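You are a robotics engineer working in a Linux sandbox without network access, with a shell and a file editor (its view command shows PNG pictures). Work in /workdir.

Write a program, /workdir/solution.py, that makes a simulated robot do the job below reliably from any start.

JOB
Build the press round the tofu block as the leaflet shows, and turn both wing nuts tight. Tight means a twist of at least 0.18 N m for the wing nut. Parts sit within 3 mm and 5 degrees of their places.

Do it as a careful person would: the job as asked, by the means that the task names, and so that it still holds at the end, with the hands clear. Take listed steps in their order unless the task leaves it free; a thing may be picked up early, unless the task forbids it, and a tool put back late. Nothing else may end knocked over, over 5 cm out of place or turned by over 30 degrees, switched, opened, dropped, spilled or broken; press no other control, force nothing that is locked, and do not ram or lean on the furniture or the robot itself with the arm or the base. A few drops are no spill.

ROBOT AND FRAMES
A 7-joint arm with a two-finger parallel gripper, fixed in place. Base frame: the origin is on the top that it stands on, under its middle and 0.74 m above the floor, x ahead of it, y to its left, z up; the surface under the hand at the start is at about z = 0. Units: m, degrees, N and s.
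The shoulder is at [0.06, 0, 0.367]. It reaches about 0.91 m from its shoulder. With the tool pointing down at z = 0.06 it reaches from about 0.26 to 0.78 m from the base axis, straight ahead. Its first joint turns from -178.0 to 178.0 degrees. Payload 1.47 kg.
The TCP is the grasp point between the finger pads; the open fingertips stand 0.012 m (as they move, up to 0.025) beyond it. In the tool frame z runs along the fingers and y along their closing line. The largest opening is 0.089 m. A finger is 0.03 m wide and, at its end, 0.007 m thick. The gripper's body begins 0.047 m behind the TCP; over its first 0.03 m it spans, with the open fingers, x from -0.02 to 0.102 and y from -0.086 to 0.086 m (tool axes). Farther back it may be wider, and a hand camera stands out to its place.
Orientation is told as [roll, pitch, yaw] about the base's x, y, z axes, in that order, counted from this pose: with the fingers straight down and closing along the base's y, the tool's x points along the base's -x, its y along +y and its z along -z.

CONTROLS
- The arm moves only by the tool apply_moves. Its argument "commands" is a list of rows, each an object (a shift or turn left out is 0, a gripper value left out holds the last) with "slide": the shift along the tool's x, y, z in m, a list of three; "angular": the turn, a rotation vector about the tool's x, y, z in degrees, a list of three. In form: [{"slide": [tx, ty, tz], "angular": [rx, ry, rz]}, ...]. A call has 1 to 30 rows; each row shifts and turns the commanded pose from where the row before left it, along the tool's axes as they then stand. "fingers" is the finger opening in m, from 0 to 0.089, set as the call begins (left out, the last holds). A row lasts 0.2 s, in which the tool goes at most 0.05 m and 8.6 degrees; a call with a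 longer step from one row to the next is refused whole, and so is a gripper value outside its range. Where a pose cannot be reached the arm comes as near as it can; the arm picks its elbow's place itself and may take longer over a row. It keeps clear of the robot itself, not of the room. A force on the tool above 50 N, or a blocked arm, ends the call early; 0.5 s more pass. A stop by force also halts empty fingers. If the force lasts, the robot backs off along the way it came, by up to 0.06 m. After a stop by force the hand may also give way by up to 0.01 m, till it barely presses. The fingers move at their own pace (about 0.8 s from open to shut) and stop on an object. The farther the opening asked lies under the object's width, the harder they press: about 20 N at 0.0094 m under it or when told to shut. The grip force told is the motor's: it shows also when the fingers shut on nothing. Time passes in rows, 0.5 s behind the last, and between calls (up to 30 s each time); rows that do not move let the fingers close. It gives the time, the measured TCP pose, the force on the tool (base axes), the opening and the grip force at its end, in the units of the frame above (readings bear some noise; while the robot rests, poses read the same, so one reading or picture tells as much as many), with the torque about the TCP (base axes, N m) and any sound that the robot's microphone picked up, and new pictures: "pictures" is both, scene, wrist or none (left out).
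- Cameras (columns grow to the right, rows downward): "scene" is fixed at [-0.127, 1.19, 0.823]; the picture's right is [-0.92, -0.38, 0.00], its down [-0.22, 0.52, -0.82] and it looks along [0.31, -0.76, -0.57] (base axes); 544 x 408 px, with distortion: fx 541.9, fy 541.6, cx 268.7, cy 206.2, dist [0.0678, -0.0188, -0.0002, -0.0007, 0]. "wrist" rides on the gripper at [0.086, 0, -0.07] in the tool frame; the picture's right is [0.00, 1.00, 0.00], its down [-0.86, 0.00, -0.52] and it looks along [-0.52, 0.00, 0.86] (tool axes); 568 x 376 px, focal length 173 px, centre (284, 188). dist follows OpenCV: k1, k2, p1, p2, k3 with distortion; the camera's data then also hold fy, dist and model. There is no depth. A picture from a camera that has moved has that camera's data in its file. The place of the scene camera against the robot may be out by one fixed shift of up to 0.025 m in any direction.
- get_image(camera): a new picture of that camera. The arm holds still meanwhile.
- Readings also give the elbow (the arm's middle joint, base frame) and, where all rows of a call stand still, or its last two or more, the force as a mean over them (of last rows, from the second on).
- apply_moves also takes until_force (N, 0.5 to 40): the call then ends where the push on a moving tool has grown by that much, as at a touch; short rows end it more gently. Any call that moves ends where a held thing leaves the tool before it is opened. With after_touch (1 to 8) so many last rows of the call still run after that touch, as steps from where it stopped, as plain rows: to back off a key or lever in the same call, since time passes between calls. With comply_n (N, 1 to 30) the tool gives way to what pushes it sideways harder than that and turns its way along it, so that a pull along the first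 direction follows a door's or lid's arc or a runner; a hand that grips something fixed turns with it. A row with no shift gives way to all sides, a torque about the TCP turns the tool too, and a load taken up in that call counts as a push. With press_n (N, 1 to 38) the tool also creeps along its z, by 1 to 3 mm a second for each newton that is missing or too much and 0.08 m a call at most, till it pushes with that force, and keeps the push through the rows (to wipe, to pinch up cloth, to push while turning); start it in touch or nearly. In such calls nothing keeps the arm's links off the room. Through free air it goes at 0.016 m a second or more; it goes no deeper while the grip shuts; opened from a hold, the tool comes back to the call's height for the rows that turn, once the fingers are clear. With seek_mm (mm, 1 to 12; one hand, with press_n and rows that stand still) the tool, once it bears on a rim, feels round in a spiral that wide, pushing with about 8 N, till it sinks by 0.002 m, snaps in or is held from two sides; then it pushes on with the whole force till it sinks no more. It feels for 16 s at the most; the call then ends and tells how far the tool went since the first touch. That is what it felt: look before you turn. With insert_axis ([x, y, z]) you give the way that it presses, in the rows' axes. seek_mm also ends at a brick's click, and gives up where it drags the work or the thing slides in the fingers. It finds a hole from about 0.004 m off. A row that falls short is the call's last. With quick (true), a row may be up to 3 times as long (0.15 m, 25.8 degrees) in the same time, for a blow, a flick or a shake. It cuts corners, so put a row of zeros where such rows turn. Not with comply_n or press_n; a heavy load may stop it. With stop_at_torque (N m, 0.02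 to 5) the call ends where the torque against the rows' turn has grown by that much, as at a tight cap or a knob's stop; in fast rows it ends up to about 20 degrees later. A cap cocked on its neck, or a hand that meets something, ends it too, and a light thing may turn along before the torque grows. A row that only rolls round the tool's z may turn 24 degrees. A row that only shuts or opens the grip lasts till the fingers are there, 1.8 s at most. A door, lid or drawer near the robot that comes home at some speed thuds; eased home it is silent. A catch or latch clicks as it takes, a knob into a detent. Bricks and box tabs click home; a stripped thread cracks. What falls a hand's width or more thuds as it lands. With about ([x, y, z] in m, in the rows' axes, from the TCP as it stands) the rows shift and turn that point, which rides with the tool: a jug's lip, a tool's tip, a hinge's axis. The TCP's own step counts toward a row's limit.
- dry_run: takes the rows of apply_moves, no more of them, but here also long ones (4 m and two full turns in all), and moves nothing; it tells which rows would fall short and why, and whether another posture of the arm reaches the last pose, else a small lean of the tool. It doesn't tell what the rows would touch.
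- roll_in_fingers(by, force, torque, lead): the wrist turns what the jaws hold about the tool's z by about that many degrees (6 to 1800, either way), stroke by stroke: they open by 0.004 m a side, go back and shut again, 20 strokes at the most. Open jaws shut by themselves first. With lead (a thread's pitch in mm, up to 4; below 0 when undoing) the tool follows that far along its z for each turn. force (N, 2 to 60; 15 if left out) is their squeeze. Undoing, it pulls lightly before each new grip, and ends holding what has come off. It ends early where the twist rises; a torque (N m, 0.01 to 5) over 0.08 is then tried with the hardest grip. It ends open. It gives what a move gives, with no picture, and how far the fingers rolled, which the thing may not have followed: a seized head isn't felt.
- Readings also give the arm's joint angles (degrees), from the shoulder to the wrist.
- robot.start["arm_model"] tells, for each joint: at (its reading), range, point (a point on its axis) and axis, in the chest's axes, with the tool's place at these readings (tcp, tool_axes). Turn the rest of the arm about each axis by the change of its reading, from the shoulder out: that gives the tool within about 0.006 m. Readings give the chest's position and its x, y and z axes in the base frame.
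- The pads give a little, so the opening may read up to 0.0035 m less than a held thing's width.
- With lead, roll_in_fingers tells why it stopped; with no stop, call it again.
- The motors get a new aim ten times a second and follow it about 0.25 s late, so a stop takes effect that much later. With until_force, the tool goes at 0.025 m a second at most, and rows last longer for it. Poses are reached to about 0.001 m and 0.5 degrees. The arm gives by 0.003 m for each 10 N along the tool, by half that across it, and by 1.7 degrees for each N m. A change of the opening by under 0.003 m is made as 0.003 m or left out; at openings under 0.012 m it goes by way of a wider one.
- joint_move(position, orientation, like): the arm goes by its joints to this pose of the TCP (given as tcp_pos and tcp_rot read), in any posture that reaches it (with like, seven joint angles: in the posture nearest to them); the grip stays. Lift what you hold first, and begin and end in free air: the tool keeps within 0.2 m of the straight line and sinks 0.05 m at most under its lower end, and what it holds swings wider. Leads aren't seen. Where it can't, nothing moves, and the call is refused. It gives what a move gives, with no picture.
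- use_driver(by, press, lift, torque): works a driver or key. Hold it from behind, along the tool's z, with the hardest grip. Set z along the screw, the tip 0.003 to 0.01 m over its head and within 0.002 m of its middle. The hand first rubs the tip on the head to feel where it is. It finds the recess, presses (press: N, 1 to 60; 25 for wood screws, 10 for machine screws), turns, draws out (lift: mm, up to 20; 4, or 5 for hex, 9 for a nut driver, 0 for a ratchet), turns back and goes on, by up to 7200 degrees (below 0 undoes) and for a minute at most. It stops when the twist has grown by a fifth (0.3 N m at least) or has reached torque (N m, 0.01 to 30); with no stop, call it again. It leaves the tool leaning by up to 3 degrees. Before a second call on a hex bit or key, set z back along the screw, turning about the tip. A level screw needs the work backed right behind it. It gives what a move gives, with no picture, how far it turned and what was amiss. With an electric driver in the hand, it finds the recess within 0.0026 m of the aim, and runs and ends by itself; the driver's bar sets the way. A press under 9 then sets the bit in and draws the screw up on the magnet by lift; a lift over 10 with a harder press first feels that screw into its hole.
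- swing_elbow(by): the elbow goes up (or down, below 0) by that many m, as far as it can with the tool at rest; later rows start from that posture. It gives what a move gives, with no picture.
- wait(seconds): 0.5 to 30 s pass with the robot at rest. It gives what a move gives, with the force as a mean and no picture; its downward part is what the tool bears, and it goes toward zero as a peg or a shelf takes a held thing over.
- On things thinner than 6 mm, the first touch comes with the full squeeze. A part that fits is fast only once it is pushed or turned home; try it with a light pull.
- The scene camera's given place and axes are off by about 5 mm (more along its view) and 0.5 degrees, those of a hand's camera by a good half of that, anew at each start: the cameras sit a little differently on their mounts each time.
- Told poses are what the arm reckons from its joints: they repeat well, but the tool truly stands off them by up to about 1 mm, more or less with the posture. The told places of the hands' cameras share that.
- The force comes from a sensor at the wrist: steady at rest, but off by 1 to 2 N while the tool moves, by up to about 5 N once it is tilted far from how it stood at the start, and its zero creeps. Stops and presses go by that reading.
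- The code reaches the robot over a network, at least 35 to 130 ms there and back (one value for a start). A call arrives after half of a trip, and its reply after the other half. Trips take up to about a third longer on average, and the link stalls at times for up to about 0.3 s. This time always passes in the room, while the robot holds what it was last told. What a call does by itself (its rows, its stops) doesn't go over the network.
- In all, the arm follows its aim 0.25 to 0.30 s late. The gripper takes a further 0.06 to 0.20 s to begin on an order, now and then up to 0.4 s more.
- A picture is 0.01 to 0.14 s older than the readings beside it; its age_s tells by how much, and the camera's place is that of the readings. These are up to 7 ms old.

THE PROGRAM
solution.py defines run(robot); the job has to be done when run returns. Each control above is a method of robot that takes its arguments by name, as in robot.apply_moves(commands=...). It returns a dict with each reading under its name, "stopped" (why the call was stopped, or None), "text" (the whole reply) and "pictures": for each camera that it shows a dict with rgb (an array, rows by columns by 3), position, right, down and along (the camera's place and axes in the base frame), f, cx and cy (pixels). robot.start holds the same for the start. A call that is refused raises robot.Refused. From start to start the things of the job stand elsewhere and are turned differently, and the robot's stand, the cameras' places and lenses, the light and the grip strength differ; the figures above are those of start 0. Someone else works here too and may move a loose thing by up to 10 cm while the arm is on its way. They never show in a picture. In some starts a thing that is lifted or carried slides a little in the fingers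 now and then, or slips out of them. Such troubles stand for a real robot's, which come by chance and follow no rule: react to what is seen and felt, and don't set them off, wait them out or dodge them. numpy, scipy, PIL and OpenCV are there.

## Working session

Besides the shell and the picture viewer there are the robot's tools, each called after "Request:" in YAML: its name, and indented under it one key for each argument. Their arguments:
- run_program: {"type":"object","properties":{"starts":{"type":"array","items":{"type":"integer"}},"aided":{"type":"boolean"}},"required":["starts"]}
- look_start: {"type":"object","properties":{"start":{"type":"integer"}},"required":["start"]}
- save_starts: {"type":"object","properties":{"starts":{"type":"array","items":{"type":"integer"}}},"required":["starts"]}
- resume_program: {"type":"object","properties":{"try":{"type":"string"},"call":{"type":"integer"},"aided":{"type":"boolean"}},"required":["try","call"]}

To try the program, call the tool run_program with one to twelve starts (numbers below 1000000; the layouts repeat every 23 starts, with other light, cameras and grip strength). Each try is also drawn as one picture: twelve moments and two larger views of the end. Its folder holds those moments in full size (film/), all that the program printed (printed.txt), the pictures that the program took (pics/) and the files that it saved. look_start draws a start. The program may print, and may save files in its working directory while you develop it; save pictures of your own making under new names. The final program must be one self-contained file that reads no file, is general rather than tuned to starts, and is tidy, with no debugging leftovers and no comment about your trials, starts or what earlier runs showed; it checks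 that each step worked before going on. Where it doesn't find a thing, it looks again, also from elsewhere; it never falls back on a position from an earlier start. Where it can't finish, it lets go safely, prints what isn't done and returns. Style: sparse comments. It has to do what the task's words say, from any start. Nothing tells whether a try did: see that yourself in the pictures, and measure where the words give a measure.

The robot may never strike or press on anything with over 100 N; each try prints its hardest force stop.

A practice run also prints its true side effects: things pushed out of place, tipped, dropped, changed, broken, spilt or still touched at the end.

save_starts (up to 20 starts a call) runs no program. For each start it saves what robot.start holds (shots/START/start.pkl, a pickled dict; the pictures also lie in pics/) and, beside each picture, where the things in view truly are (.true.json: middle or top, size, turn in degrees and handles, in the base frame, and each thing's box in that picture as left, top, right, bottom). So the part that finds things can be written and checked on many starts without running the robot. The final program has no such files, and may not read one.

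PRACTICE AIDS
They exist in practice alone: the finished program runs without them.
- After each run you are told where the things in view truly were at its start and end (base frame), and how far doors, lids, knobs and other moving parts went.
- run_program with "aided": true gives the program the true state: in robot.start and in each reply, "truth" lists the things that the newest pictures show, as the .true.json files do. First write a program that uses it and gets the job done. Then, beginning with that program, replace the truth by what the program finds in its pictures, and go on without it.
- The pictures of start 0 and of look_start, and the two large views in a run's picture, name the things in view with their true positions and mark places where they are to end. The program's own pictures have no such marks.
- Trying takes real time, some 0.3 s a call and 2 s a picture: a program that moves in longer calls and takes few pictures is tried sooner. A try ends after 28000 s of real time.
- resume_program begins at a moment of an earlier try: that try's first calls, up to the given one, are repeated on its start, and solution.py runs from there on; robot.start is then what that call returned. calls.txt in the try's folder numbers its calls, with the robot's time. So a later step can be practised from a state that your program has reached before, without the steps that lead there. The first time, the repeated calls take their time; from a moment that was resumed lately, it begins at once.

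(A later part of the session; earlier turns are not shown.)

View /workdir/tmp/n.png

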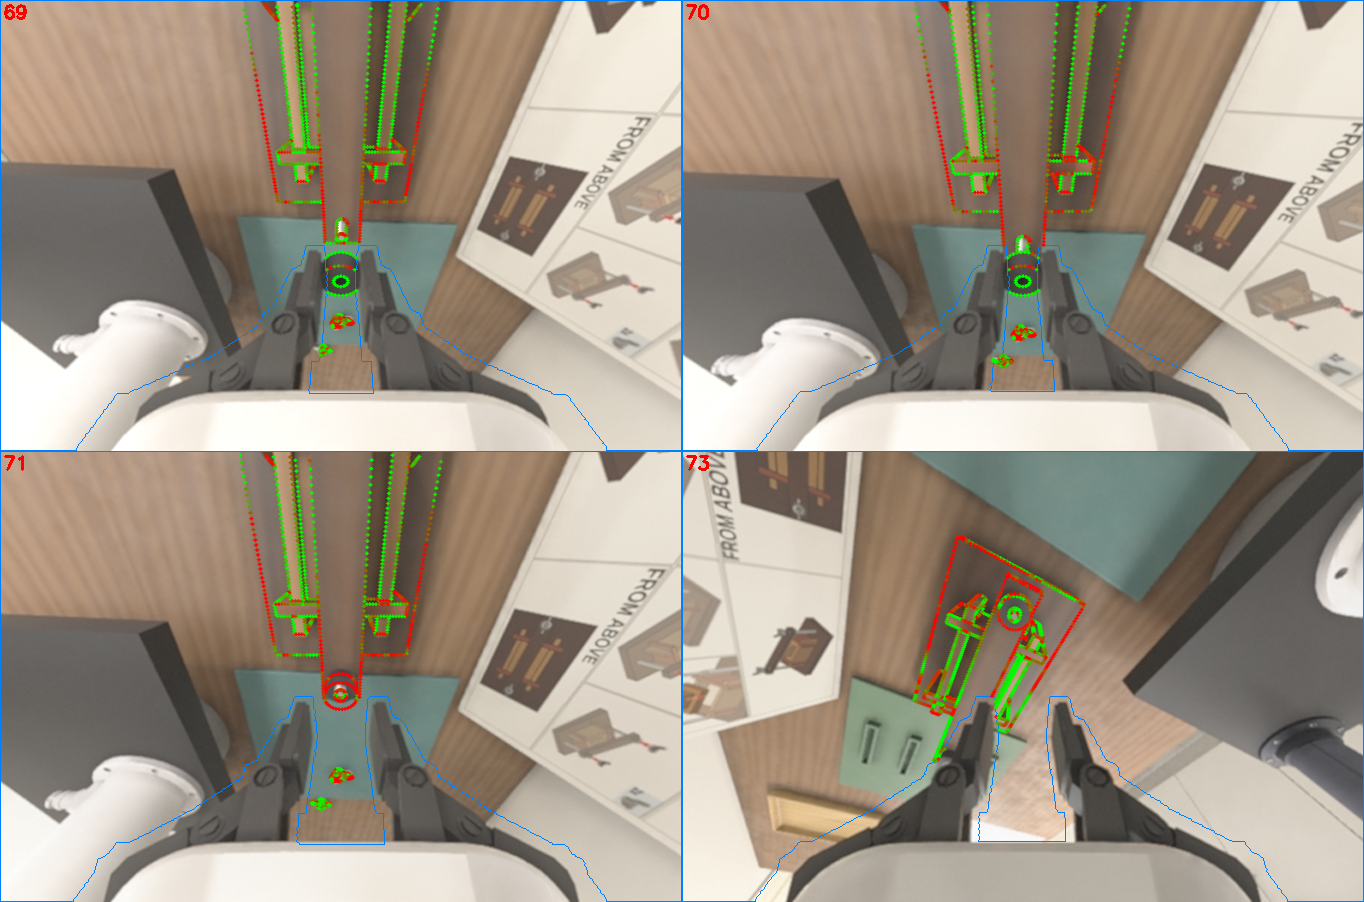

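Request:
run_program:
  starts: [12,13,8,0]
  aided: true

```text
start 12: the program ran to its end; ended at 105 s after 47 calls; force stops 0; side effects: none; picture: runs/035_start12/film.png
truly, at the start (base frame, m): tofu press base middle [0.302, 0.333, 0.07], turned -89.0 degrees; tofu block middle [0.208, 0.104, 0.028], turned -89.0 degrees; long mould side middle [0.198, 0.62, 0.041], turned -90.0 degrees; short mould side middle [0.348, 0.62, 0.037], turned -90.0 degrees; black collar middle [0.273, 0.112, 0.016], turned -173.0 degrees; long mould side middle [0.273, 0.62, 0.041], turned -90.0 degrees; short mould side middle [0.423, 0.62, 0.037], turned -90.0 degrees; black collar middle [0.456, 0.06, 0.016], turned 22.0 degrees; press lid middle [0.235, -0.077, 0.03], turned 34.0 degrees; press bar middle [0.404, 0.031, 0.018], turned -89.0 degrees; wing nut middle [0.461, -0.063, 0.019], turned 126.0 degrees; wing nut middle [0.362, -0.139, 0.009], turned 105.0 degrees; green board middle [0.313, 0.64, 0.011], turned -90.0 degrees; tofu press leaflet middle [0.59, 0.388, 0.133], turned -90.0 degrees
truly, at the end (base frame, m): tofu press base middle [0.302, 0.333, 0.07], turned -89.0 degrees; tofu block middle [0.208, 0.104, 0.028], turned -89.0 degrees; long mould side middle [0.198, 0.62, 0.041], turned -90.0 degrees; short mould side middle [0.348, 0.62, 0.037], turned -90.0 degrees; black collar middle [0.273, 0.112, 0.016], turned -173.0 degrees; long mould side middle [0.273, 0.62, 0.041], turned -90.0 degrees; short mould side middle [0.423, 0.62, 0.037], turned -90.0 degrees; black collar middle [0.456, 0.06, 0.016], turned 22.0 degrees; press lid middle [0.235, -0.077, 0.03], turned 34.0 degrees; press bar middle [0.404,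 0.031, 0.018], turned -89.0 degrees; teal board middle [0.304, 0.03, 0.005], turned -89.0 degrees
olution.py", line 1776, in g
    try: r=f(self,*a,**k)
           ~^^^^^^^^^^^^^
  File "solution.py", line 1495, in squeeze_gently
    self.arm.rest(5, fingers=width + (1.8 - 3.1 * step) * MM)
    ~~~~~~~~~~~~~^^^^^^^^^^^^^^^^^^^^^^^^^^^^^^^^^^^^^^^^^^^^
  File "solution.py", line 749, in rest
    self.follow([self.aim] * rows, **options)
    ~~~~~~~~~~~^^^^^^^^^^^^^^^^^^^^^^^^^^^^^^
  File "solution.py", line 728, in follow
    self._read(self.robot.apply_moves(commands=rows, **options))
               ~~~~~~~~~~~~~~~~~~~~~~^^^^^^^^^^^^^^^^^^^^^^^^^^
  File "solution.py", line 1816, in f
    try: r=getattr(s.r,n)(**k)
           ~~~~~~~~~~~~~~^^^^^
           ~~~~~~~~~~~~^^
Refused: 0.0893 is not a number from 0 to 0.089

cpu 46 pics 17 clock 105.0

start 13: the program ran to its end; ended at 149 s after 81 calls; force stops 0; side effects: none; picture: runs/035_start13/film.png
truly, at the start (base frame, m): tofu press base middle [0.332, 0.298, 0.07], turned -87.0 degrees; tofu block middle [0.196, 0.033, 0.028], turned -90.0 degrees; long mould side middle [0.198, 0.592, 0.041], turned -89.0 degrees; short mould side middle [0.348, 0.594, 0.037], turned -89.0 degrees; black collar middle [0.297, 0.101, 0.016], turned 170.0 degrees; long mould side middle [0.273, 0.593, 0.041], turned -89.0 degrees; short mould side middle [0.423, 0.594, 0.037], turned -89.0 degrees; black collar middle [0.301, -0.001, 0.016], turned -90.0 degrees; press lid middle [0.229, -0.131, 0.03], turned -8.0 degrees; press bar middle [0.44, -0.09, 0.018], turned -67.0 degrees; wing nut middle [0.31, -0.038, 0.019], turned 11.0 degrees; wing nut middle [0.331, -0.183, 0.019], turned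 64.0 degrees; tofu press leaflet middle [0.595, 0.295, 0.133], turned -91.0 degrees; green board middle [0.313, 0.613, 0.011], turned -89.0 degrees
truly, at the end (base frame, m): tofu press base middle [0.332, 0.298, 0.07], turned -87.0 degrees; tofu block middle [0.196, 0.033, 0.028], turned -90.0 degrees; long mould side middle [0.198, 0.592, 0.041], turned -89.0 degrees; short mould side middle [0.348, 0.594, 0.037], turned -89.0 degrees; black collar middle [0.297, 0.101, 0.016], turned 170.0 degrees; long mould side middle [0.273, 0.593, 0.041], turned -89.0 degrees; short mould side middle [0.423, 0.594, 0.037], turned -89.0 degrees; black collar middle [0.301, -0.001, 0.016], turned -90.0 degrees; press lid middle [0.229, -0.131, 0.03], turned -8.0 degrees; press bar middle [0.44, -0.09, 0.018], turned -67.0 degrees; wing nut middle [0.308, -0.038, 0.019], turned 11.0 degrees; teal board middle [0.291, -0.041, 0.005], turned -90.0 degrees
Trying again: the arm finds no way there.
olution.py", line 1776, in g
    try: r=f(self,*a,**k)
           ~^^^^^^^^^^^^^
  File "solution.py", line 1495, in squeeze_gently
    self.arm.rest(5, fingers=width + (1.8 - 3.1 * step) * MM)
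    ~~~~~~~~~~~~~^^^^^^^^^^^^^^^^^^^^^^^^^^^^^^^^^^^^^^^^^^^^
  File "solution.py", line 749, in rest
    self.follow([self.aim] * rows, **options)
    ~~~~~~~~~~~^^^^^^^^^^^^^^^^^^^^^^^^^^^^^^
  File "solution.py", line 728, in follow
    self._read(self.robot.apply_moves(commands=rows, **options))
               ~~~~~~~~~~~~~~~~~~~~~~^^^^^^^^^^^^^^^^^^^^^^^^^^
  File "solution.py", line 1816, in f
    try: r=getattr(s.r,n)(**k)
           ~~~~~~~~~~~~~~^^^^^
           ~~~~~~~~~~~~^^
Refused: 0.0893 is not a number from 0 to 0.089

cpu 56 pics 19 clock 148.8

start 8: the program ran to its end; ended at 98 s after 78 calls; force stops 0; side effects: none; picture: runs/035_start8/film.png
truly, at the start (base frame, m): tofu press base middle [0.351, 0.279, 0.07], turned -91.0 degrees; tofu block middle [0.214, 0.039, 0.028], turned -89.0 degrees; long mould side middle [0.198, 0.561, 0.041], turned -90.0 degrees; short mould side middle [0.348, 0.561, 0.037], turned -90.0 degrees; black collar middle [0.277, 0.085, 0.016], turned -13.0 degrees; long mould side middle [0.273, 0.561, 0.041], turned -90.0 degrees; short mould side middle [0.423, 0.562, 0.037], turned -90.0 degrees; black collar middle [0.359, 0.031, 0.016], turned -16.0 degrees; press lid middle [0.255, -0.209, 0.028], turned -51.0 degrees; press bar middle [0.411, -0.033, 0.018], turned -89.0 degrees; wing nut middle [0.462, -0.078, 0.019], turned -127.0 degrees; wing nut middle [0.309, -0.076, 0.019], turned 120.0 degrees; tofu press leaflet middle [0.597, 0.278, 0.133], turned -91.0 degrees; green board middle [0.313, 0.581, 0.011], turned -90.0 degrees
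truly, at the end (base frame, m): tofu press base middle [0.351, 0.279, 0.07], turned -91.0 degrees; tofu block middle [0.214, 0.039, 0.028], turned -89.0 degrees; long mould side middle [0.198, 0.561, 0.041], turned -90.0 degrees; short mould side middle [0.348, 0.561, 0.037], turned -90.0 degrees; black collar middle [0.277, 0.085, 0.016], turned -13.0 degrees; long mould side middle [0.273, 0.561, 0.041], turned -90.0 degrees; short mould side middle [0.423, 0.562, 0.037], turned -90.0 degrees; black collar middle [0.359, 0.031, 0.016], turned -16.0 degrees; press lid middle [0.255, -0.209, 0.028], turned -51.0 degrees; press bar middle [0.411, -0.033, 0.018], turned -89.0 degrees; wing nut middle [0.462, -0.078, 0.019], turned -127.0 degrees; wing nut middle [0.309, -0.076, 0.019], turned 120.0 degrees; tofu press leaflet middle [0.597, 0.278, 0.133], turned -91.0 degrees; green board middle [0.313, 0.581, 0.011], turned -90.0 degrees; teal board middle [0.311, -0.034, 0.005], turned -89.0 degrees
Stopped: the base of the press wasn't found. Not done: tofu.
cpu 5 pics 26 clock 98.5

start 0: the program ran to its end; ended at 101 s after 48 calls; force stops 0; side effects: none; picture: runs/035_start0/film.png
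truly, at the start (base frame, m): tofu press base middle [0.254, 0.185, 0.07], turned 84.0 degrees; tofu block middle [0.218, -0.055, 0.028], turned -90.0 degrees; long mould side middle [0.192, 0.482, 0.041], turned -87.0 degrees; short mould side middle [0.342, 0.49, 0.037], turned -87.0 degrees; black collar middle [0.384, -0.044, 0.016], turned 7.0 degrees; long mould side middle [0.267, 0.486, 0.041], turned -87.0 degrees; short mould side middle [0.417, 0.493, 0.037], turned -87.0 degrees; black collar middle [0.277, -0.143, 0.016], turned -113.0 degrees; press lid middle [0.218, -0.2, 0.03], turned -90.0 degrees; press bar middle [0.484, -0.184, 0.015], turned 96.0 degrees; wing nut middle [0.278, -0.285, 0.019], turned -115.0 degrees; wing nut middle [0.303, -0.21, 0.019], turned 61.0 degrees; green board middle [0.306, 0.508, 0.011], turned -87.0 degrees; tofu press leaflet middle [0.592, 0.196, 0.133], turned -90.0 degrees
truly, at the end (base frame, m): tofu press base middle [0.254, 0.185, 0.07], turned 84.0 degrees; tofu block middle [0.218, -0.055, 0.028], turned -90.0 degrees; long mould side middle [0.192, 0.482, 0.041], turned -87.0 degrees; short mould side middle [0.342, 0.49, 0.037], turned -87.0 degrees; black collar middle [0.384, -0.044, 0.016], turned 7.0 degrees; long mould side middle [0.267, 0.486, 0.041], turned -87.0 degrees; short mould side middle [0.417, 0.493, 0.037], turned -87.0 degrees; black collar middle [0.277, -0.143, 0.016], turned -113.0 degrees; press lid middle [0.218, -0.2, 0.03], turned -90.0 degrees; press bar middle [0.484, -0.184, 0.015], turned 96.0 degrees; teal board middle [0.313, -0.13, 0.005], turned -90.0 degrees; tofu press leaflet middle [0.592, 0.196, 0.133], turned -90.0 degrees
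olution.py", line 1776, in g
    try: r=f(self,*a,**k)
           ~^^^^^^^^^^^^^
  File "solution.py", line 1495, in squeeze_gently
    self.arm.rest(5, fingers=width + (1.8 - 3.1 * step) * MM)
    ~~~~~~~~~~~~~^^^^^^^^^^^^^^^^^^^^^^^^^^^^^^^^^^^^^^^^^^^^
  File "solution.py", line 749, in rest
    self.follow([self.aim] * rows, **options)
    ~~~~~~~~~~~^^^^^^^^^^^^^^^^^^^^^^^^^^^^^^
  File "solution.py", line 728, in follow
    self._read(self.robot.apply_moves(commands=rows, **options))
               ~~~~~~~~~~~~~~~~~~~~~~^^^^^^^^^^^^^^^^^^^^^^^^^^
  File "solution.py", line 1816, in f
    try: r=getattr(s.r,n)(**k)
           ~~~~~~~~~~~~~~^^^^^
           ~~~~~~~~~~~~^^
Refused: 0.0893 is not a number from 0 to 0.089

cpu 40 pics 17 clock 101.3
```

```bash
cd /workdir; wc -l src/*.py; cat src/a_geom.py src/b_parts.py
```

```text
  158 src/a_geom.py
  152 src/b_parts.py
  180 src/c_fit.py
   83 src/c_gind.py
  200 src/d_arm.py
  144 src/e_bench.py
  301 src/f_plan.py
  180 src/g_eyes.py
  339 src/h_build.py
 1737 total
"""Builds the tofu press in the leaflet's order and tightens both wing nuts."""
import contextlib
import functools
import itertools

import cv2
import numpy as np
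from scipy.spatial import ConvexHull
from scipy.spatial.distance import cdist
from scipy.spatial.transform import Rotation

MM = 0.001
X, Y, Z = np.eye(3)


# ---------------------------------------------------------------- geometry

def first(pair):
    return pair[0]


def second(pair):
    return pair[1]


def unit(v):
    return v / np.maximum(np.linalg.norm(v, axis=-1, keepdims=True), 1e-12)


def wrap(degrees):
    return (degrees + 180) % 360 - 180


def heading(v):
    return np.degrees(np.arctan2(v[1], v[0]))


def turn(axis, degrees):
    return cv2.Rodrigues(unit(np.asarray(axis, float)) * np.radians(degrees))[0]


def angle_between(a, b):
    return np.degrees(np.arccos(np.clip(unit(a) @ unit(b), -1, 1)))


def swing(a, b):
    """The shortest rotation that takes direction a to direction b."""
    return turn(np.cross(a, b) + 1e-9 * np.cross(a, [1, 2, 3]), angle_between(a, b))


class Pose:
    def __init__(self, p=(0, 0, 0), R=np.eye(3)):
        self.p, self.R = np.array(p, float), np.array(R, float)

    def __matmul__(self, other):
        return Pose(self.p + self.R @ other.p, self.R @ other.R)

    def __call__(self, points):
        return np.asarray(points) @ self.R.T + self.p

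    def inv(self):
        return Pose(-self.R.T @ self.p, self.R.T)

    def shifted(self, by):
        return Pose(self.p + by, self.R)

    def at_height(self, z):
        return Pose([self.p[0], self.p[1], z], self.R)

    def turned(self, R, about):
        return Pose(about + R @ (self.p - about), R @ self.R)

    def distance(self, other):
        return np.linalg.norm(self.p - other.p)

    def angle(self, other):
        return np.degrees(np.arccos(np.clip((np.sum(self.R * other.R) - 1) / 2, -1, 1)))

    x = property(lambda self: self.R[:, 0])
    y = property(lambda self: self.R[:, 1])
    z = property(lambda self: self.R[:, 2])
    tilt = property(lambda self: angle_between(self.z, Z))


def box(x, y, z):
    """Corners of a box. Each extent, in mm, is a (low, high) pair or a half width."""
    return np.array(list(itertools.product(*[(-e, e) if np.isscalar(e) else e for e in (x, y, z)]))) * MM


def circle(x, radius, z, corners=32):
    a = np.linspace(0, 2 * np.pi, corners + 1)
    return np.stack([x + radius * np.cos(a), radius * np.sin(a), z + 0 * a], 1) * MM


def cylinder(x, radius, low, high):
    return np.vstack([circle(x, radius, low)[1:], circle(x, radius, high)[1:]])


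def rectangle(x, y, z):
    return box(x, y, (z,))[[0, 1, 3, 2, 0]]


def along(a, b, spacing):
    """Cuts a line into equal stretches. Returns their middles and the vector of one."""
    n = max(1, round(np.linalg.norm(b - a) / spacing))
    return a + (b - a) * ((np.arange(n) + 0.5) / n)[:, None], (b - a) / n


STEP, BRIGHT_LINE, DARK_LINE = 0, 1, -1


class Solid:
    """A union of convex pieces, with points along its edges and along the lines drawn on it."""

    def __init__(self, pieces, lines=(), spacing=2.5 * MM):
        hulls = [ConvexHull(piece) for piece in pieces]
        self.pieces = pieces
        self.corners = np.vstack(pieces)
        self.low, self.high = self.corners.min(0), self.corners.max(0)
        self.planes = [np.unique(hull.equations.round(6) + 0.0, axis=0) for hull in hulls]
        rows = [row for hull in hulls for row in self._edge_rows(hull, spacing)]
        for line, kind in lines:
            for a, b in zip(line, line[1:]):
                points, stretch = along(a, b, spacing)
                rows += [(p, stretch, Z, Z, False, kind) for p in points]
        self.points, self.stretches, self.left, self.right, self.smooth, self.kind = map(np.array, zip(*rows))

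    def _edge_rows(self, hull, spacing):
        for i, neighbours in enumerate(hull.neighbors):
            for k, j in enumerate(neighbours):
                left, right = hull.equations[i, :3], hull.equations[j, :3]
                if j < i or left @ right > 0.9999:
                    continue
                a, b = hull.points[np.delete(hull.simplices[i], k)]
                (points, stretch), smooth = along(a, b, spacing), left @ right > 0.9
                beyond = [left + right] if smooth else [left - 0.1 * right, right - 0.1 * left]
                free = np.all([self.distance(points + 0.2 * MM * unit(v)) > 0 for v in beyond], axis=0)
                yield from ((p, stretch, left, right, smooth, STEP) for p in points[free])

    def distance(self, points):
        """A lower bound of each point's distance from the solid; negative inside."""
        return np.min([(points @ e[:, :3].T + e[:, 3]).max(1) for e in self.planes], axis=0)

    def hides(self, points, eye):
        hidden = np.zeros(len(points), bool)
        for e in self.planes:
            near, far = points @ e[:, :3].T + e[:, 3] + 0.03 * MM, e[:, :3] @ eye + e[:, 3]
            t = near / np.where(near == far, 1e-12, near - far)
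            enter = np.where(near > 0, np.where(far > 0, 2, t), 0).max(1)
            leave = np.where((near <= 0) & (far > 0), t, 1).min(1)
            hidden |= enter < leave
        return hidden

    def edges_seen_from(self, eye):
        sight = eye - self.points
        left, right = (sight * self.left).sum(1) > 0, (sight * self.right).sum(1) > 0
        index = np.flatnonzero(~self.smooth | (left != right))
        return index[~self.hides(self.points[index], eye)]


# ---------------------------------------------------------------- the kit (mm)
# The base's origin lies on the table under its middle; the other parts' origins are their middles.

BASE_TOP, GROOVE_Y, NOTCH_X, STUD_X, STUD_TOP = 28, 36, 52, 98, 140
SIGNS = (-1, 1)


def span(sign, a, b):
    return sign * a, sign * b


def wing(sign):
    outline = [(7, 2), (18, 9), (21, 21.5), (13.5, 22), (7, 11.5)]
    return np.array([(sign * x, y, z - 11) for x, z in outline for y in (-1.5, 1.5)]) * MM


def bores(places, radius, heights):
    return [(circle(x, radius, z, 14), STEP) for x in places for z in heights]


BASE_PRINT = ([(rectangle(43.9, 28, BASE_TOP), BRIGHT_LINE)]
              + [(box((x,), 19, (BASE_TOP,)), DARK_LINE) for x in 13.3 * np.arange(-2.5, 3)])
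UPRIGHT, ON_SIDE, UPSIDE_DOWN = np.eye(3), turn(X, 90), turn(X, 180)
TUMBLES = [(turn(Y, pitch) @ turn(X, roll), 360) for pitch in (0, -22, 22, -50, 50, -90, 90)
           for roll in np.linspace(0, 180, 1 + round(6 * np.cos(np.radians(pitch))))]


class Kind(Solid):
    """A solid with its colour (log red/green, log green/blue, log green), that colour's spread,
    and the ways it can rest: each an orientation and the turn after which it looks the same."""

    def __init__(self, name, pieces, colour, spread, rests, lines=(), spacing=2.5):
        super().__init__(pieces, lines, spacing * MM)
        self.name, self.colour, self.spread, self.rests = name, colour, spread, rests
        self.radius = np.linalg.norm(self.corners, axis=1).max()

    def surface(self):
        return np.vstack([skin(piece, min(self.radius / 15, 2.5 * MM)) for piece in self.pieces])

    def twins(self):
        """The turns about its own axis after which it looks the same."""
        return [turn(Z, yaw) for yaw in range(0, 360, self.rests[0][1])]

    def likeness(self, colours):
        return np.exp(-(((colours - self.colour) / self.spread) ** 2).sum(-1) / 2)

    def resting(self, pose, level):
        return pose.shifted(Z * (level - pose(self.corners)[:, 2].min()))

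    def levelled(self, pose):
        """The nearest pose in which it rests on level ground."""
        up = max((pose.R @ twin @ rest[2] for rest, _ in self.rests for twin in self.twins), key=lambda up: up[2])
        return pose.turned(swing(up, Z), pose.p)


BASE = Kind("base", [box(120, 80, (0, BASE_TOP))] + [cylinder(s * STUD_X, 7, BASE_TOP, 104) for s in SIGNS]
            + [cylinder(s * STUD_X, 3.7, 104, STUD_TOP - 0.3) for s in SIGNS],
            (0.15, 0.11, 4.55), (0.08, 0.07, 0.3), [(UPRIGHT, 180)],
            BASE_PRINT + [(rectangle(75.5, span(s, 30.5, 41.5), BASE_TOP), STEP) for s in SIGNS], 4)
TOFU = Kind("tofu", [box(43.6, 27.6, 17.7)], (0.04, 0.13, 5.5), (0.08, 0.09, 0.4), [(UPRIGHT, 180), (ON_SIDE, 180)])
LONG_SIDE = Kind("long side", [box(75, 5, (-31, 4)), box(46.5, 5, (4, 31))]
                 + [box(span(s, 57.5, 75), 5, (4, 31)) for s in SIGNS],
                 (0.26, 0.39, 4.9), (0.09, 0.1, 0.55), [(UPRIGHT, 180), (ON_SIDE, 360)])
SHORT_SIDE = Kind("short side", [box(55, 5, (0, 27)), box(30.5, 5, (-27, 0))]
                  + [box(span(s, 41.5, 55), 5, (-27, 0)) for s in SIGNS],
                  (0.46, 0.27, 4.55), (0.1, 0.11, 0.55), [(UPRIGHT, 180), (ON_SIDE, 360)])
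LID = Kind("lid", [box(46, 30, (-20, -8)), box(27.3, 12.7, (-8, 19.7))],
           (0.26, 0.37, 4.9), (0.09, 0.1, 0.55), [(UPRIGHT, 180)])
BAR = Kind("bar", [box(118, 15, 8)], (0.2, 0.15, 4.45), (0.09, 0.08, 0.3), [(UPRIGHT, 180), (ON_SIDE, 180)],
           bores((-STUD_X, STUD_X), 4.6, (-8, 8)), 3)
COLLAR = Kind("collar", [cylinder(0, 12, -6, 6)], (0.0, 0.01, 4.3), (0.07, 0.07, 0.35),
              [(UPRIGHT, 1), (ON_SIDE, 180)], bores((0,), 4.3, (-6, 6)))
NUT = Kind("wing nut", [cylinder(0, 9, -11, 2)] + [wing(s) for s in SIGNS], (0.02, 0.04, 5.2), (0.07, 0.07, 0.55),
           [(UPRIGHT, 180)] + [(ON_SIDE @ turn(Z, roll), 360) for roll in (-21, 0, 21)] + [(turn(X, 127), 360)],
           bores((0,), 4, (-11, 2)), 1.8)
RACK, BOARD = (Kind("board", [box(159.5, 159.5, (0, 10))], colour, (0.08, 0.08, 0.6), [(UPRIGHT, 90)], spacing=8)
               for colour in [(-0.16, 0.2, 4.95), (-0.22, 0.03, 4.85)])
REVERSIBLE = TOFU, BAR, COLLAR
RACK_SLOTS = list(zip([LONG_SIDE, LONG_SIDE, SHORT_SIDE, SHORT_SIDE], [(20, y, 10) for y in (-115, -40, 35, 110)]))
HOLDERS = Solid([box(kind.high[0] / MM + 5, 10, (0, 12)) + np.array(at) * MM for kind, at in RACK_SLOTS], spacing=0.1)
LEAFLET = Kind("leaflet", [np.vstack([box(210, 97, (0,)), box(210, (85, 97), (265,))])],
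               (0.04, 0.06, 5.55), (0.1, 0.1, 0.25), [(UPRIGHT, 360)], spacing=10)
ROBOT_STAND = Solid([box(141, (-134, 219), (75, 100)), box((-23, 143), 36, (100, 430)), box((-5, 125), 80, (100, 430)),
                     box((-135, -75), (140, 200), (100, 900))], spacing=0.1)


def right_way_up(kind, pose):
    return pose @ Pose(R=UPSIDE_DOWN) if kind in REVERSIBLE and pose.z[2] < 0 else pose


def nearest_twin(kind, pose, like):
    return min((pose @ Pose(R=twin) for twin in kind.twins), key=like.angle)


def seat(x, y, z, yaw=0):
    return Pose(np.array([x, y, z]) * MM, turn(Z, yaw))


# The parts' places on the base, in the leaflet's order.
SEATS = {TOFU: [seat(0, 0, 46)],
         LONG_SIDE: [seat(0, s * GROOVE_Y, 51) for s in SIGNS],
         SHORT_SIDE: [seat(s * NOTCH_X, 0, 55, 90) for s in SIGNS],
         LID: [seat(0, 0, 84)],
         BAR: [seat(0, 0, 112)],
         COLLAR: [seat(s * STUD_X, 0, 126) for s in SIGNS],
         NUT: [seat(s * STUD_X, 0, 143) for s in SIGNS]}


# ---------------------------------------------------------------- the hand (mm, tool frame)

def fingertip(opening):
    """How far the fingers reach beyond the TCP, in m."""
    return np.sqrt(0.055 ** 2 - (opening / 2 - 0.009) ** 2) - 0.030


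def finger_pieces(opening):
    y, z = opening / 2 / MM, fingertip(opening) / MM
    knuckle = np.arctan2(z + 30, y - 9) - np.radians(29)
    outlines = [(15, [(y, z), (y + 7, z), (y + 7, z - 44), (y, z - 44)]),
                (10, [(y + 7, z - 10), (y + 13, z - 14), (y + 18, z - 46), (y + 4, z - 46)]),
                (15, [(y + 4, z - 42), (y + 11, z - 39), (y + 18, z - 44), (27, -80), (13, -72)]),
                (10, [(y + 15, z - 41), (y + 32, z - 57), (y + 26, z - 68), (y + 4, z - 53)]),
                (9, [(y + 30, z - 55), (35 + 57 * np.cos(knuckle), -91 + 57 * np.sin(knuckle)), (40, -98),
                     (y + 20, z - 65)])]
    return [np.array([(x, sign * a, b) for a, b in outline for x in (-half, half)]) * MM
            for half, outline in outlines for sign in SIGNS]


def skin(piece, spacing):
    """Points all over a convex piece."""
    points = []
    for corners in piece[ConvexHull(piece).simplices]:
        n = int(np.ptp(corners, axis=0).max() / spacing * 1.5) + 1
        points += [np.array([i, j, n - i - j]) @ corners / n for i in range(n + 1) for j in range(n + 1 - i)]
    points = np.array(points)
    return np.vstack([piece, points[np.unique((points / spacing).round(), axis=0, return_index=True)[1]]])


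HOUSING = np.vstack([skin(np.vstack([box(29, 30, (-47,)), box(33, 53, (-72,)), box(41, 55, (-160,))]), 10 * MM),
                     skin(box((-63, -36), 20, (-128, -82)), 10 * MM),
                     skin(box((72, 112), 17, (-108, -63)), 8 * MM),
                     skin(box((35, 100), 15, (-135, -92)), 12 * MM),
                     skin(cylinder(0, 52, -340, -160)[::4], 25 * MM)])


@functools.cache
def finger_skin(opening_mm):
    return np.vstack([skin(piece, 5 * MM) for piece in finger_pieces(opening_mm * MM)])
```

```bash
cd /workdir; cat src/c_fit.py src/c_gind.py
```

```text
# ---------------------------------------------------------------- pictures and edge fitting

def silhouette(shape, outlines):
    mask = np.zeros(shape, np.uint8)
    for outline in outlines:
        cv2.fillConvexPoly(mask, cv2.convexHull((np.clip(outline, -9999, 9999) * 8).astype(np.int32)), 1, shift=3)
    return mask


class View:
    """A wrist picture with the pose of the camera that took it."""

    def __init__(self, picture, camera, tool, opening):
        self.rgb, self.camera, self.tool, self.opening = picture["rgb"], camera, tool, opening
        self.focal, self.middle = picture["f"], np.array([picture["cx"], picture["cy"]]) - 0.5
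        self.tone = cv2.GaussianBlur(self.rgb.astype(np.float32) + 25, (0, 0), 0.6)
        self.colours = np.log(self.tone) @ np.float32([[1, 0, 0], [-1, 1, 1], [0, -1, 0]])
        hand = [self.project(tool(piece)) for piece in finger_pieces(opening) + [box(30, 50, (-80, -50))]]
        self.clear = 1 - cv2.dilate(silhouette(self.rgb.shape[:2], hand), np.ones((5, 5)))

    def project(self, points):
        local = (np.asarray(points) - self.camera.p) @ self.camera.R
        return self.middle + self.focal * local[..., :2] / np.maximum(local[..., 2:], 1e-4)

    def cast(self, points, z):
        """Where the lines of sight through the points meet a level."""
        eye = self.camera.p
        return eye + (points - eye) * (eye[2] - z) / np.maximum(eye[2] - points[:, 2:], 0.01)

    def covered(self, things):
        """A mask of the pixels that the things take up."""
        return silhouette(self.clear.shape, [self.project(pose(piece)) for kind, pose in things for piece in kind.pieces
                                             if self.camera.inv()(pose(piece))[:, 2].min() > 0])

    def shows(self, pixels, border=3):
        size = np.array(self.clear.shape[::-1])
        inside = np.all((pixels >= border) & (pixels <= size - 1 - border), axis=-1)
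        at = np.clip(pixels, 0, size - 1).round().astype(int)
        return inside & (self.clear[at[..., 1], at[..., 0]] > 0)


def sample(image, pixels):
    pixels = np.clip(pixels, -9, 9999).astype(np.float32)
    return cv2.remap(image, pixels[..., 0], pixels[..., 1], cv2.INTER_LINEAR, borderMode=cv2.BORDER_REPLICATE)


class Edges:
    """The edge points of a posed solid that a view shows, and the picture's edges next to them."""

    def __init__(self, view, solid, pose, others, reach):
        index = solid.edges_seen_from(pose.inv()(view.camera.p))
        points = pose(solid.points[index])
        keep = view.shows(view.project(points))
        for other, place in others:
            keep[keep] = ~other.hides(place.inv()(points[keep]), place.inv()(view.camera.p))
        self.view, self.index, self.points = view, index[keep], points[keep]
        self.pixels = view.project(self.points)
        run = view.project(self.points + solid.stretches[self.index] @ pose.R.T / 2) - self.pixels
        self.length = np.minimum(np.linalg.norm(run, axis=1), 1.5)
        self.normals = unit(run)[:, ::-1] * [1, -1]
        self.offset = self.strength = np.zeros(len(run))
        if len(run):
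            self._search(unit(run), solid.kind[self.index], reach)

    def _search(self, run, kind, reach):
        steps = np.arange(-2 * reach - 4, 2 * reach + 5) / 2
        line = self.pixels[:, None] + steps[:, None] * self.normals[:, None]
        tone = sum(sample(self.view.tone, line + k * run[:, None]) for k in (-1, 0, 1))
        tone /= np.sqrt(tone.mean(1, keepdims=True) * tone.min(1, keepdims=True))
        step = np.sqrt(((tone[:, 4:-2] - tone[:, 2:-4]) ** 2).mean(2))
        ridge = (tone[:, 3:-3] - (tone[:, 6:] + tone[:, :-6]) / 2).mean(2)
        response = np.where(kind[:, None] == STEP, step, np.maximum(ridge * kind[:, None], 0))
        before, at, after, steps = response[:, :-2], response[:, 1:-1], response[:, 2:], steps[4:-4]
        peaks = at * ((at >= before) & (at > after))
        best = np.arange(len(at)), (np.minimum(peaks, 0.08) * np.exp(-(steps / reach) ** 2)).argmax(1)
        bend = np.maximum(2 * at[best] - before[best] - after[best], 1e-9)
        self.offset = steps[best[1]] + np.clip((after[best] - before[best]) / bend / 4, -0.25, 0.25)
        self.strength = np.clip((peaks[best] - 0.012) / 0.04, 0, 1)

    def slopes(self):
        """How many pixels each point moves across its edge for a metre along each axis."""
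        camera = self.view.camera
        local = (self.points - camera.p) @ camera.R
        back = -(self.normals * local[:, :2]).sum(1, keepdims=True) / local[:, 2:]
        return np.hstack([self.normals, back]) * self.view.focal / local[:, 2:] @ camera.R.T

    def agreement(self, within=0.8):
        return self.strength * np.exp(-(self.offset / within) ** 2)


def robust_step(jacobian, offsets, weights, stiffness, pull, scale):
    step = np.zeros(len(pull))
    for _ in range(4):
        w = weights / (1 + ((offsets - jacobian @ step) / scale) ** 2) ** 2
        step = np.linalg.solve(jacobian.T * w @ jacobian + stiffness, jacobian.T * w @ offsets - stiffness @ pull)
    return step


def nudged(pose, step):
    return Pose(pose.p + step[:3], cv2.Rodrigues(step[3:6])[0] @ pose.R)


FREE = (20, 20, 20, 30, 30, 30)
FLAT = (20, 20, 0.1, 0.01, 0.01, 30)
TIPPED = (20, 20, 0.3, 8, 8, 30)
PROPPED = (20, 20, 6, 10, 10, 30)


def fit(solid, pose, views, others=(), slack=FREE, reaches=(6, 4, 3, 2, 2), axes=np.eye(3)):
    """Moves a solid onto the pictures' edges. slack is its freedom along and about the axes (mm, degrees).

    Returns the pose and the share of its edges that the pictures bear out."""
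    frame = np.kron(np.eye(2), axes)
    stiffness = frame @ np.diag((np.array(slack) * np.repeat([MM, np.pi / 180], 3)) ** -2.0) @ frame.T
    moved, score = np.zeros(6), 0.0
    for reach in reaches if views else ():
        found = [Edges(view, solid, pose, others, reach) for view in views]
        points, slopes, offsets, length, strength, agreement = (
            np.concatenate(c) for c in zip(*[(e.points, e.slopes(), e.offset, e.length, e.strength, e.agreement())
                                             for e in found]))
        if len(points) < 12:
            return pose, 0.0
        step = robust_step(np.hstack([slopes, np.cross(points - pose.p, slopes)]), offsets, length * strength,
                           stiffness, moved, reach / 2)
        pose, moved, score = nudged(pose, step), moved + step, agreement @ length / length.sum()
    return pose, score


def calibrate(base, views, reaches=(8, 6, 4, 4, 3, 3, 2, 2, 2, 2)):
    """Fits the base and the camera's seat on its mount together. Returns both, and the fit's score."""
    slack = np.array([*FLAT, 5, 5, 8, 0.7, 0.7, 0.7]) * np.tile(np.repeat([MM, np.pi / 180], 3), 2)
    cameras, seat, moved, score = [view.camera for view in views], Pose(), np.zeros(12), 0.0
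    for reach in reaches:
        rows = []
        for view, camera in zip(views, cameras):
            eye = view.camera = camera @ seat
            e = Edges(view, BASE, base, (), reach)
            slopes = e.slopes()
            jacobian = [slopes, np.cross(e.points - base.p, slopes),
                        -slopes @ eye.R, -np.cross(e.points - eye.p, slopes) @ eye.R]
            rows.append((np.hstack(jacobian), e.offset, e.length, e.strength, e.agreement()))
        jacobian, offsets, length, strength, agreement = map(np.concatenate, zip(*rows))
        step = robust_step(jacobian, offsets, length * strength, np.diag(slack ** -2.0), moved, reach / 2)
        base, seat, moved = nudged(base, step), nudged(seat, step[6:]), moved + step
        score = agreement @ length / length.sum()
    for view, camera in zip(views, cameras):
        view.camera = camera
    return base, seat, score


def best_fit(solid, starts, views, *settings, **options):
    """The fit from the first of several poses, unless one from another is clearly better."""
    fits = [fit(solid, start, views, *settings, **options) for start in starts]
    best = max(fits, key=second)
    return best if best[1] > fits[0][1] + 0.04 else fits[0]


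def way_out(tool):
    """The steepest direction in which the pads slide off a part."""
    return unit(Z - tool.y * tool.y[2])


def fit_in_hand(kind, pose, view):
    """Fits a held part, which can slide down and swivel between the pads."""
    tool, up = view.tool, way_out(view.tool)
    across, slack = np.cross(tool.y, up), (3, 0.5, 2, 0.5, 3, 0.5)
    slides = [0 * up, -5 * up, -10 * up] + [sign * 7 * across for sign in SIGNS if kind is BAR]
    if kind is not NUT:
        faces = [np.cross(np.cross(pose.z, tool.y), pose.z), pose.z] if kind is COLLAR else pose.R.T
        face = max(faces, key=lambda axis: abs(axis @ tool.y))
        pose = pose.turned(swing(face * np.sign(face @ tool.y), tool.y), tool.p)
        pose, slack = pose.shifted(tool.y * (tool.y @ (tool.p - pose.p))), (3, 0.5, 1, 0.3, 1, 0.5)
    if kind is LONG_SIDE and abs(pose.y @ tool.y) > 0.9:
        slack = 1, 0.5, 1, 0.2, 0.2, 0.5
    if kind is SHORT_SIDE and abs(pose.y @ tool.y) > 0.9:
        slack, slides = (0.5, 0.5, 1, 0.2, 0.2, 0.5), slides[:1]
    starts = [pose.shifted(slide * MM) for slide in slides]
    return best_fit(kind, starts, [view], slack=slack, axes=np.stack([across, tool.y, up], 1))


# ---------------------------------------------------------------- finding things

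def level_grid(spot, z, cell, half):
    ticks = np.arange(-half, half + 1) * cell
    return np.stack(np.broadcast_arrays(spot[0] + ticks, spot[1] + ticks[:, None], z), -1)


def views_of(spot, views, count=3, spread=0.03):
    """The views that show a spot best."""
    around = spot + spread * np.array([0 * X, X, -X, Y, -Y])
    worth = [view.shows(view.project(around)).mean() ** 2 / np.linalg.norm(view.camera.p - spot) for view in views]
    return [views[i] for i in np.argsort(worth)[::-1][:count] if worth[i] > 0.4]


def apart(found, distance, angle=360):
    """The scored poses that aren't like a better one, best first."""
    kept = []
    for score, pose in sorted(found, key=lambda item: -item[0]):
        if all(pose.distance(other) > distance or pose.angle(other) > angle for other in kept):
            kept.append(pose)
            yield score, pose


def base_sightings(view, cell=2.5 * MM):
    """Where a view shows the base's white outline between its two dark grooves."""
    pattern = np.zeros((281, 281), np.float32)
    for tone, x, y in (0.8, 45, 29), (0, 43, 27), (-1, 75, (31, 41)), (-1, 75, (-41, -31)):
        pattern[silhouette(pattern.shape, [box(x, y, (0,))[:, :2] * 4 / cell + 140]) > 0] = tone
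    grid = level_grid(view.tool.p, BASE_TOP * MM, cell, 150)
    tone = sample(view.colours[..., 2], view.project(grid))
    detail = (tone - cv2.GaussianBlur(tone, (0, 0), 3)) * view.shows(view.project(grid))
    for yaw in range(0, 180, 3):
        turned = cv2.warpAffine(pattern, cv2.getRotationMatrix2D((140, 140), -yaw, 1), pattern.shape)
        turned = cv2.GaussianBlur(turned, (0, 0), 3)[::4, ::4]
        match = cv2.matchTemplate(detail, turned - cv2.GaussianBlur(turned, (0, 0), 3), cv2.TM_CCORR)
        _, best, _, at = cv2.minMaxLoc(match / np.sqrt(cv2.blur(detail ** 2, (61, 61)) + 1e-3)[35:-35, 35:-35])
        yield best, Pose(grid[at[1] + 35, at[0] + 35], turn(Z, yaw)).at_height(0)


def sightings(kind, rests, views, spot, radius, ignored=()):
    """For each way a thing could rest near a spot, the place where its outline best encloses its colour."""
    sizes = np.sort(kind.high - kind.low)
    cell = np.clip(np.sqrt(sizes[1] * sizes[2]) / 20, 1.8 * MM, 8 * MM)
    half, play = int(1.25 * kind.radius / cell) + 4, int(radius / cell) + 1
    level = spot[2] + 0.01
    grid = level_grid(spot, level, cell, half + play)
    pixels = [view.project(grid) for view in views]
    seen = np.float32([view.shows(at, 0) for view, at in zip(views, pixels)])
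    maps = np.float32([kind.likeness(sample(view.colours, at)) * (1 - sample(view.covered(ignored), at))
                       for view, at in zip(views, pixels)])
    maps *= seen / np.maximum(seen.sum(0), 1)
    if not views or cv2.blur(maps.sum(0), (5, 5))[half:-half, half:-half].max() < 0.15:
        return
    for rest, period in rests:
        height = spot[2] - (kind.corners @ rest[2]).min()
        for yaw in np.arange(0, period, 15 if kind.radius < 0.06 else 7.5):
            pose, contrast = Pose([*spot[:2], height], turn(Z, yaw) @ rest), 0
            for view, alike in zip(views, maps):
                shadows = [view.cast(pose(piece), level) for piece in kind.pieces]
                inside = silhouette((2 * half + 1,) * 2, [(s - spot)[:, :2] / cell + half for s in shadows])
                rim = inside - cv2.erode(inside, np.ones((9, 9)))
                ring = cv2.dilate(inside, np.ones((7, 7))) - inside
                kernel = np.float32(rim / max(rim.sum(), 1) - ring / max(ring.sum(), 1))
                contrast = contrast + cv2.matchTemplate(alike, kernel, cv2.TM_CCORR)
            _, best, _, at = cv2.minMaxLoc(contrast)
            yield best, pose.shifted(np.array([at[0] - play, at[1] - play, 0]) * cell)


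def colour_contrast(kind, pose, views, ignored):
    """How much more a posed thing has its colour than its surroundings do."""
    within, around = [], []
    for view in views:
        inside = view.covered([(kind, pose)])
        ring = cv2.dilate(inside, np.ones((7, 7))) & ~inside & ~view.covered(ignored)
        within += list(kind.likeness(view.colours[inside & view.clear > 0]))
        around += list(kind.likeness(view.colours[ring & view.clear > 0]))
    return np.mean(within) - np.mean(around) if within and around else 0.0


def lookalikes(kind, things):
    return [thing for thing in things if thing.kind in SEATS and kind.likeness(np.array(thing.kind.colour)) > 0.1]
```

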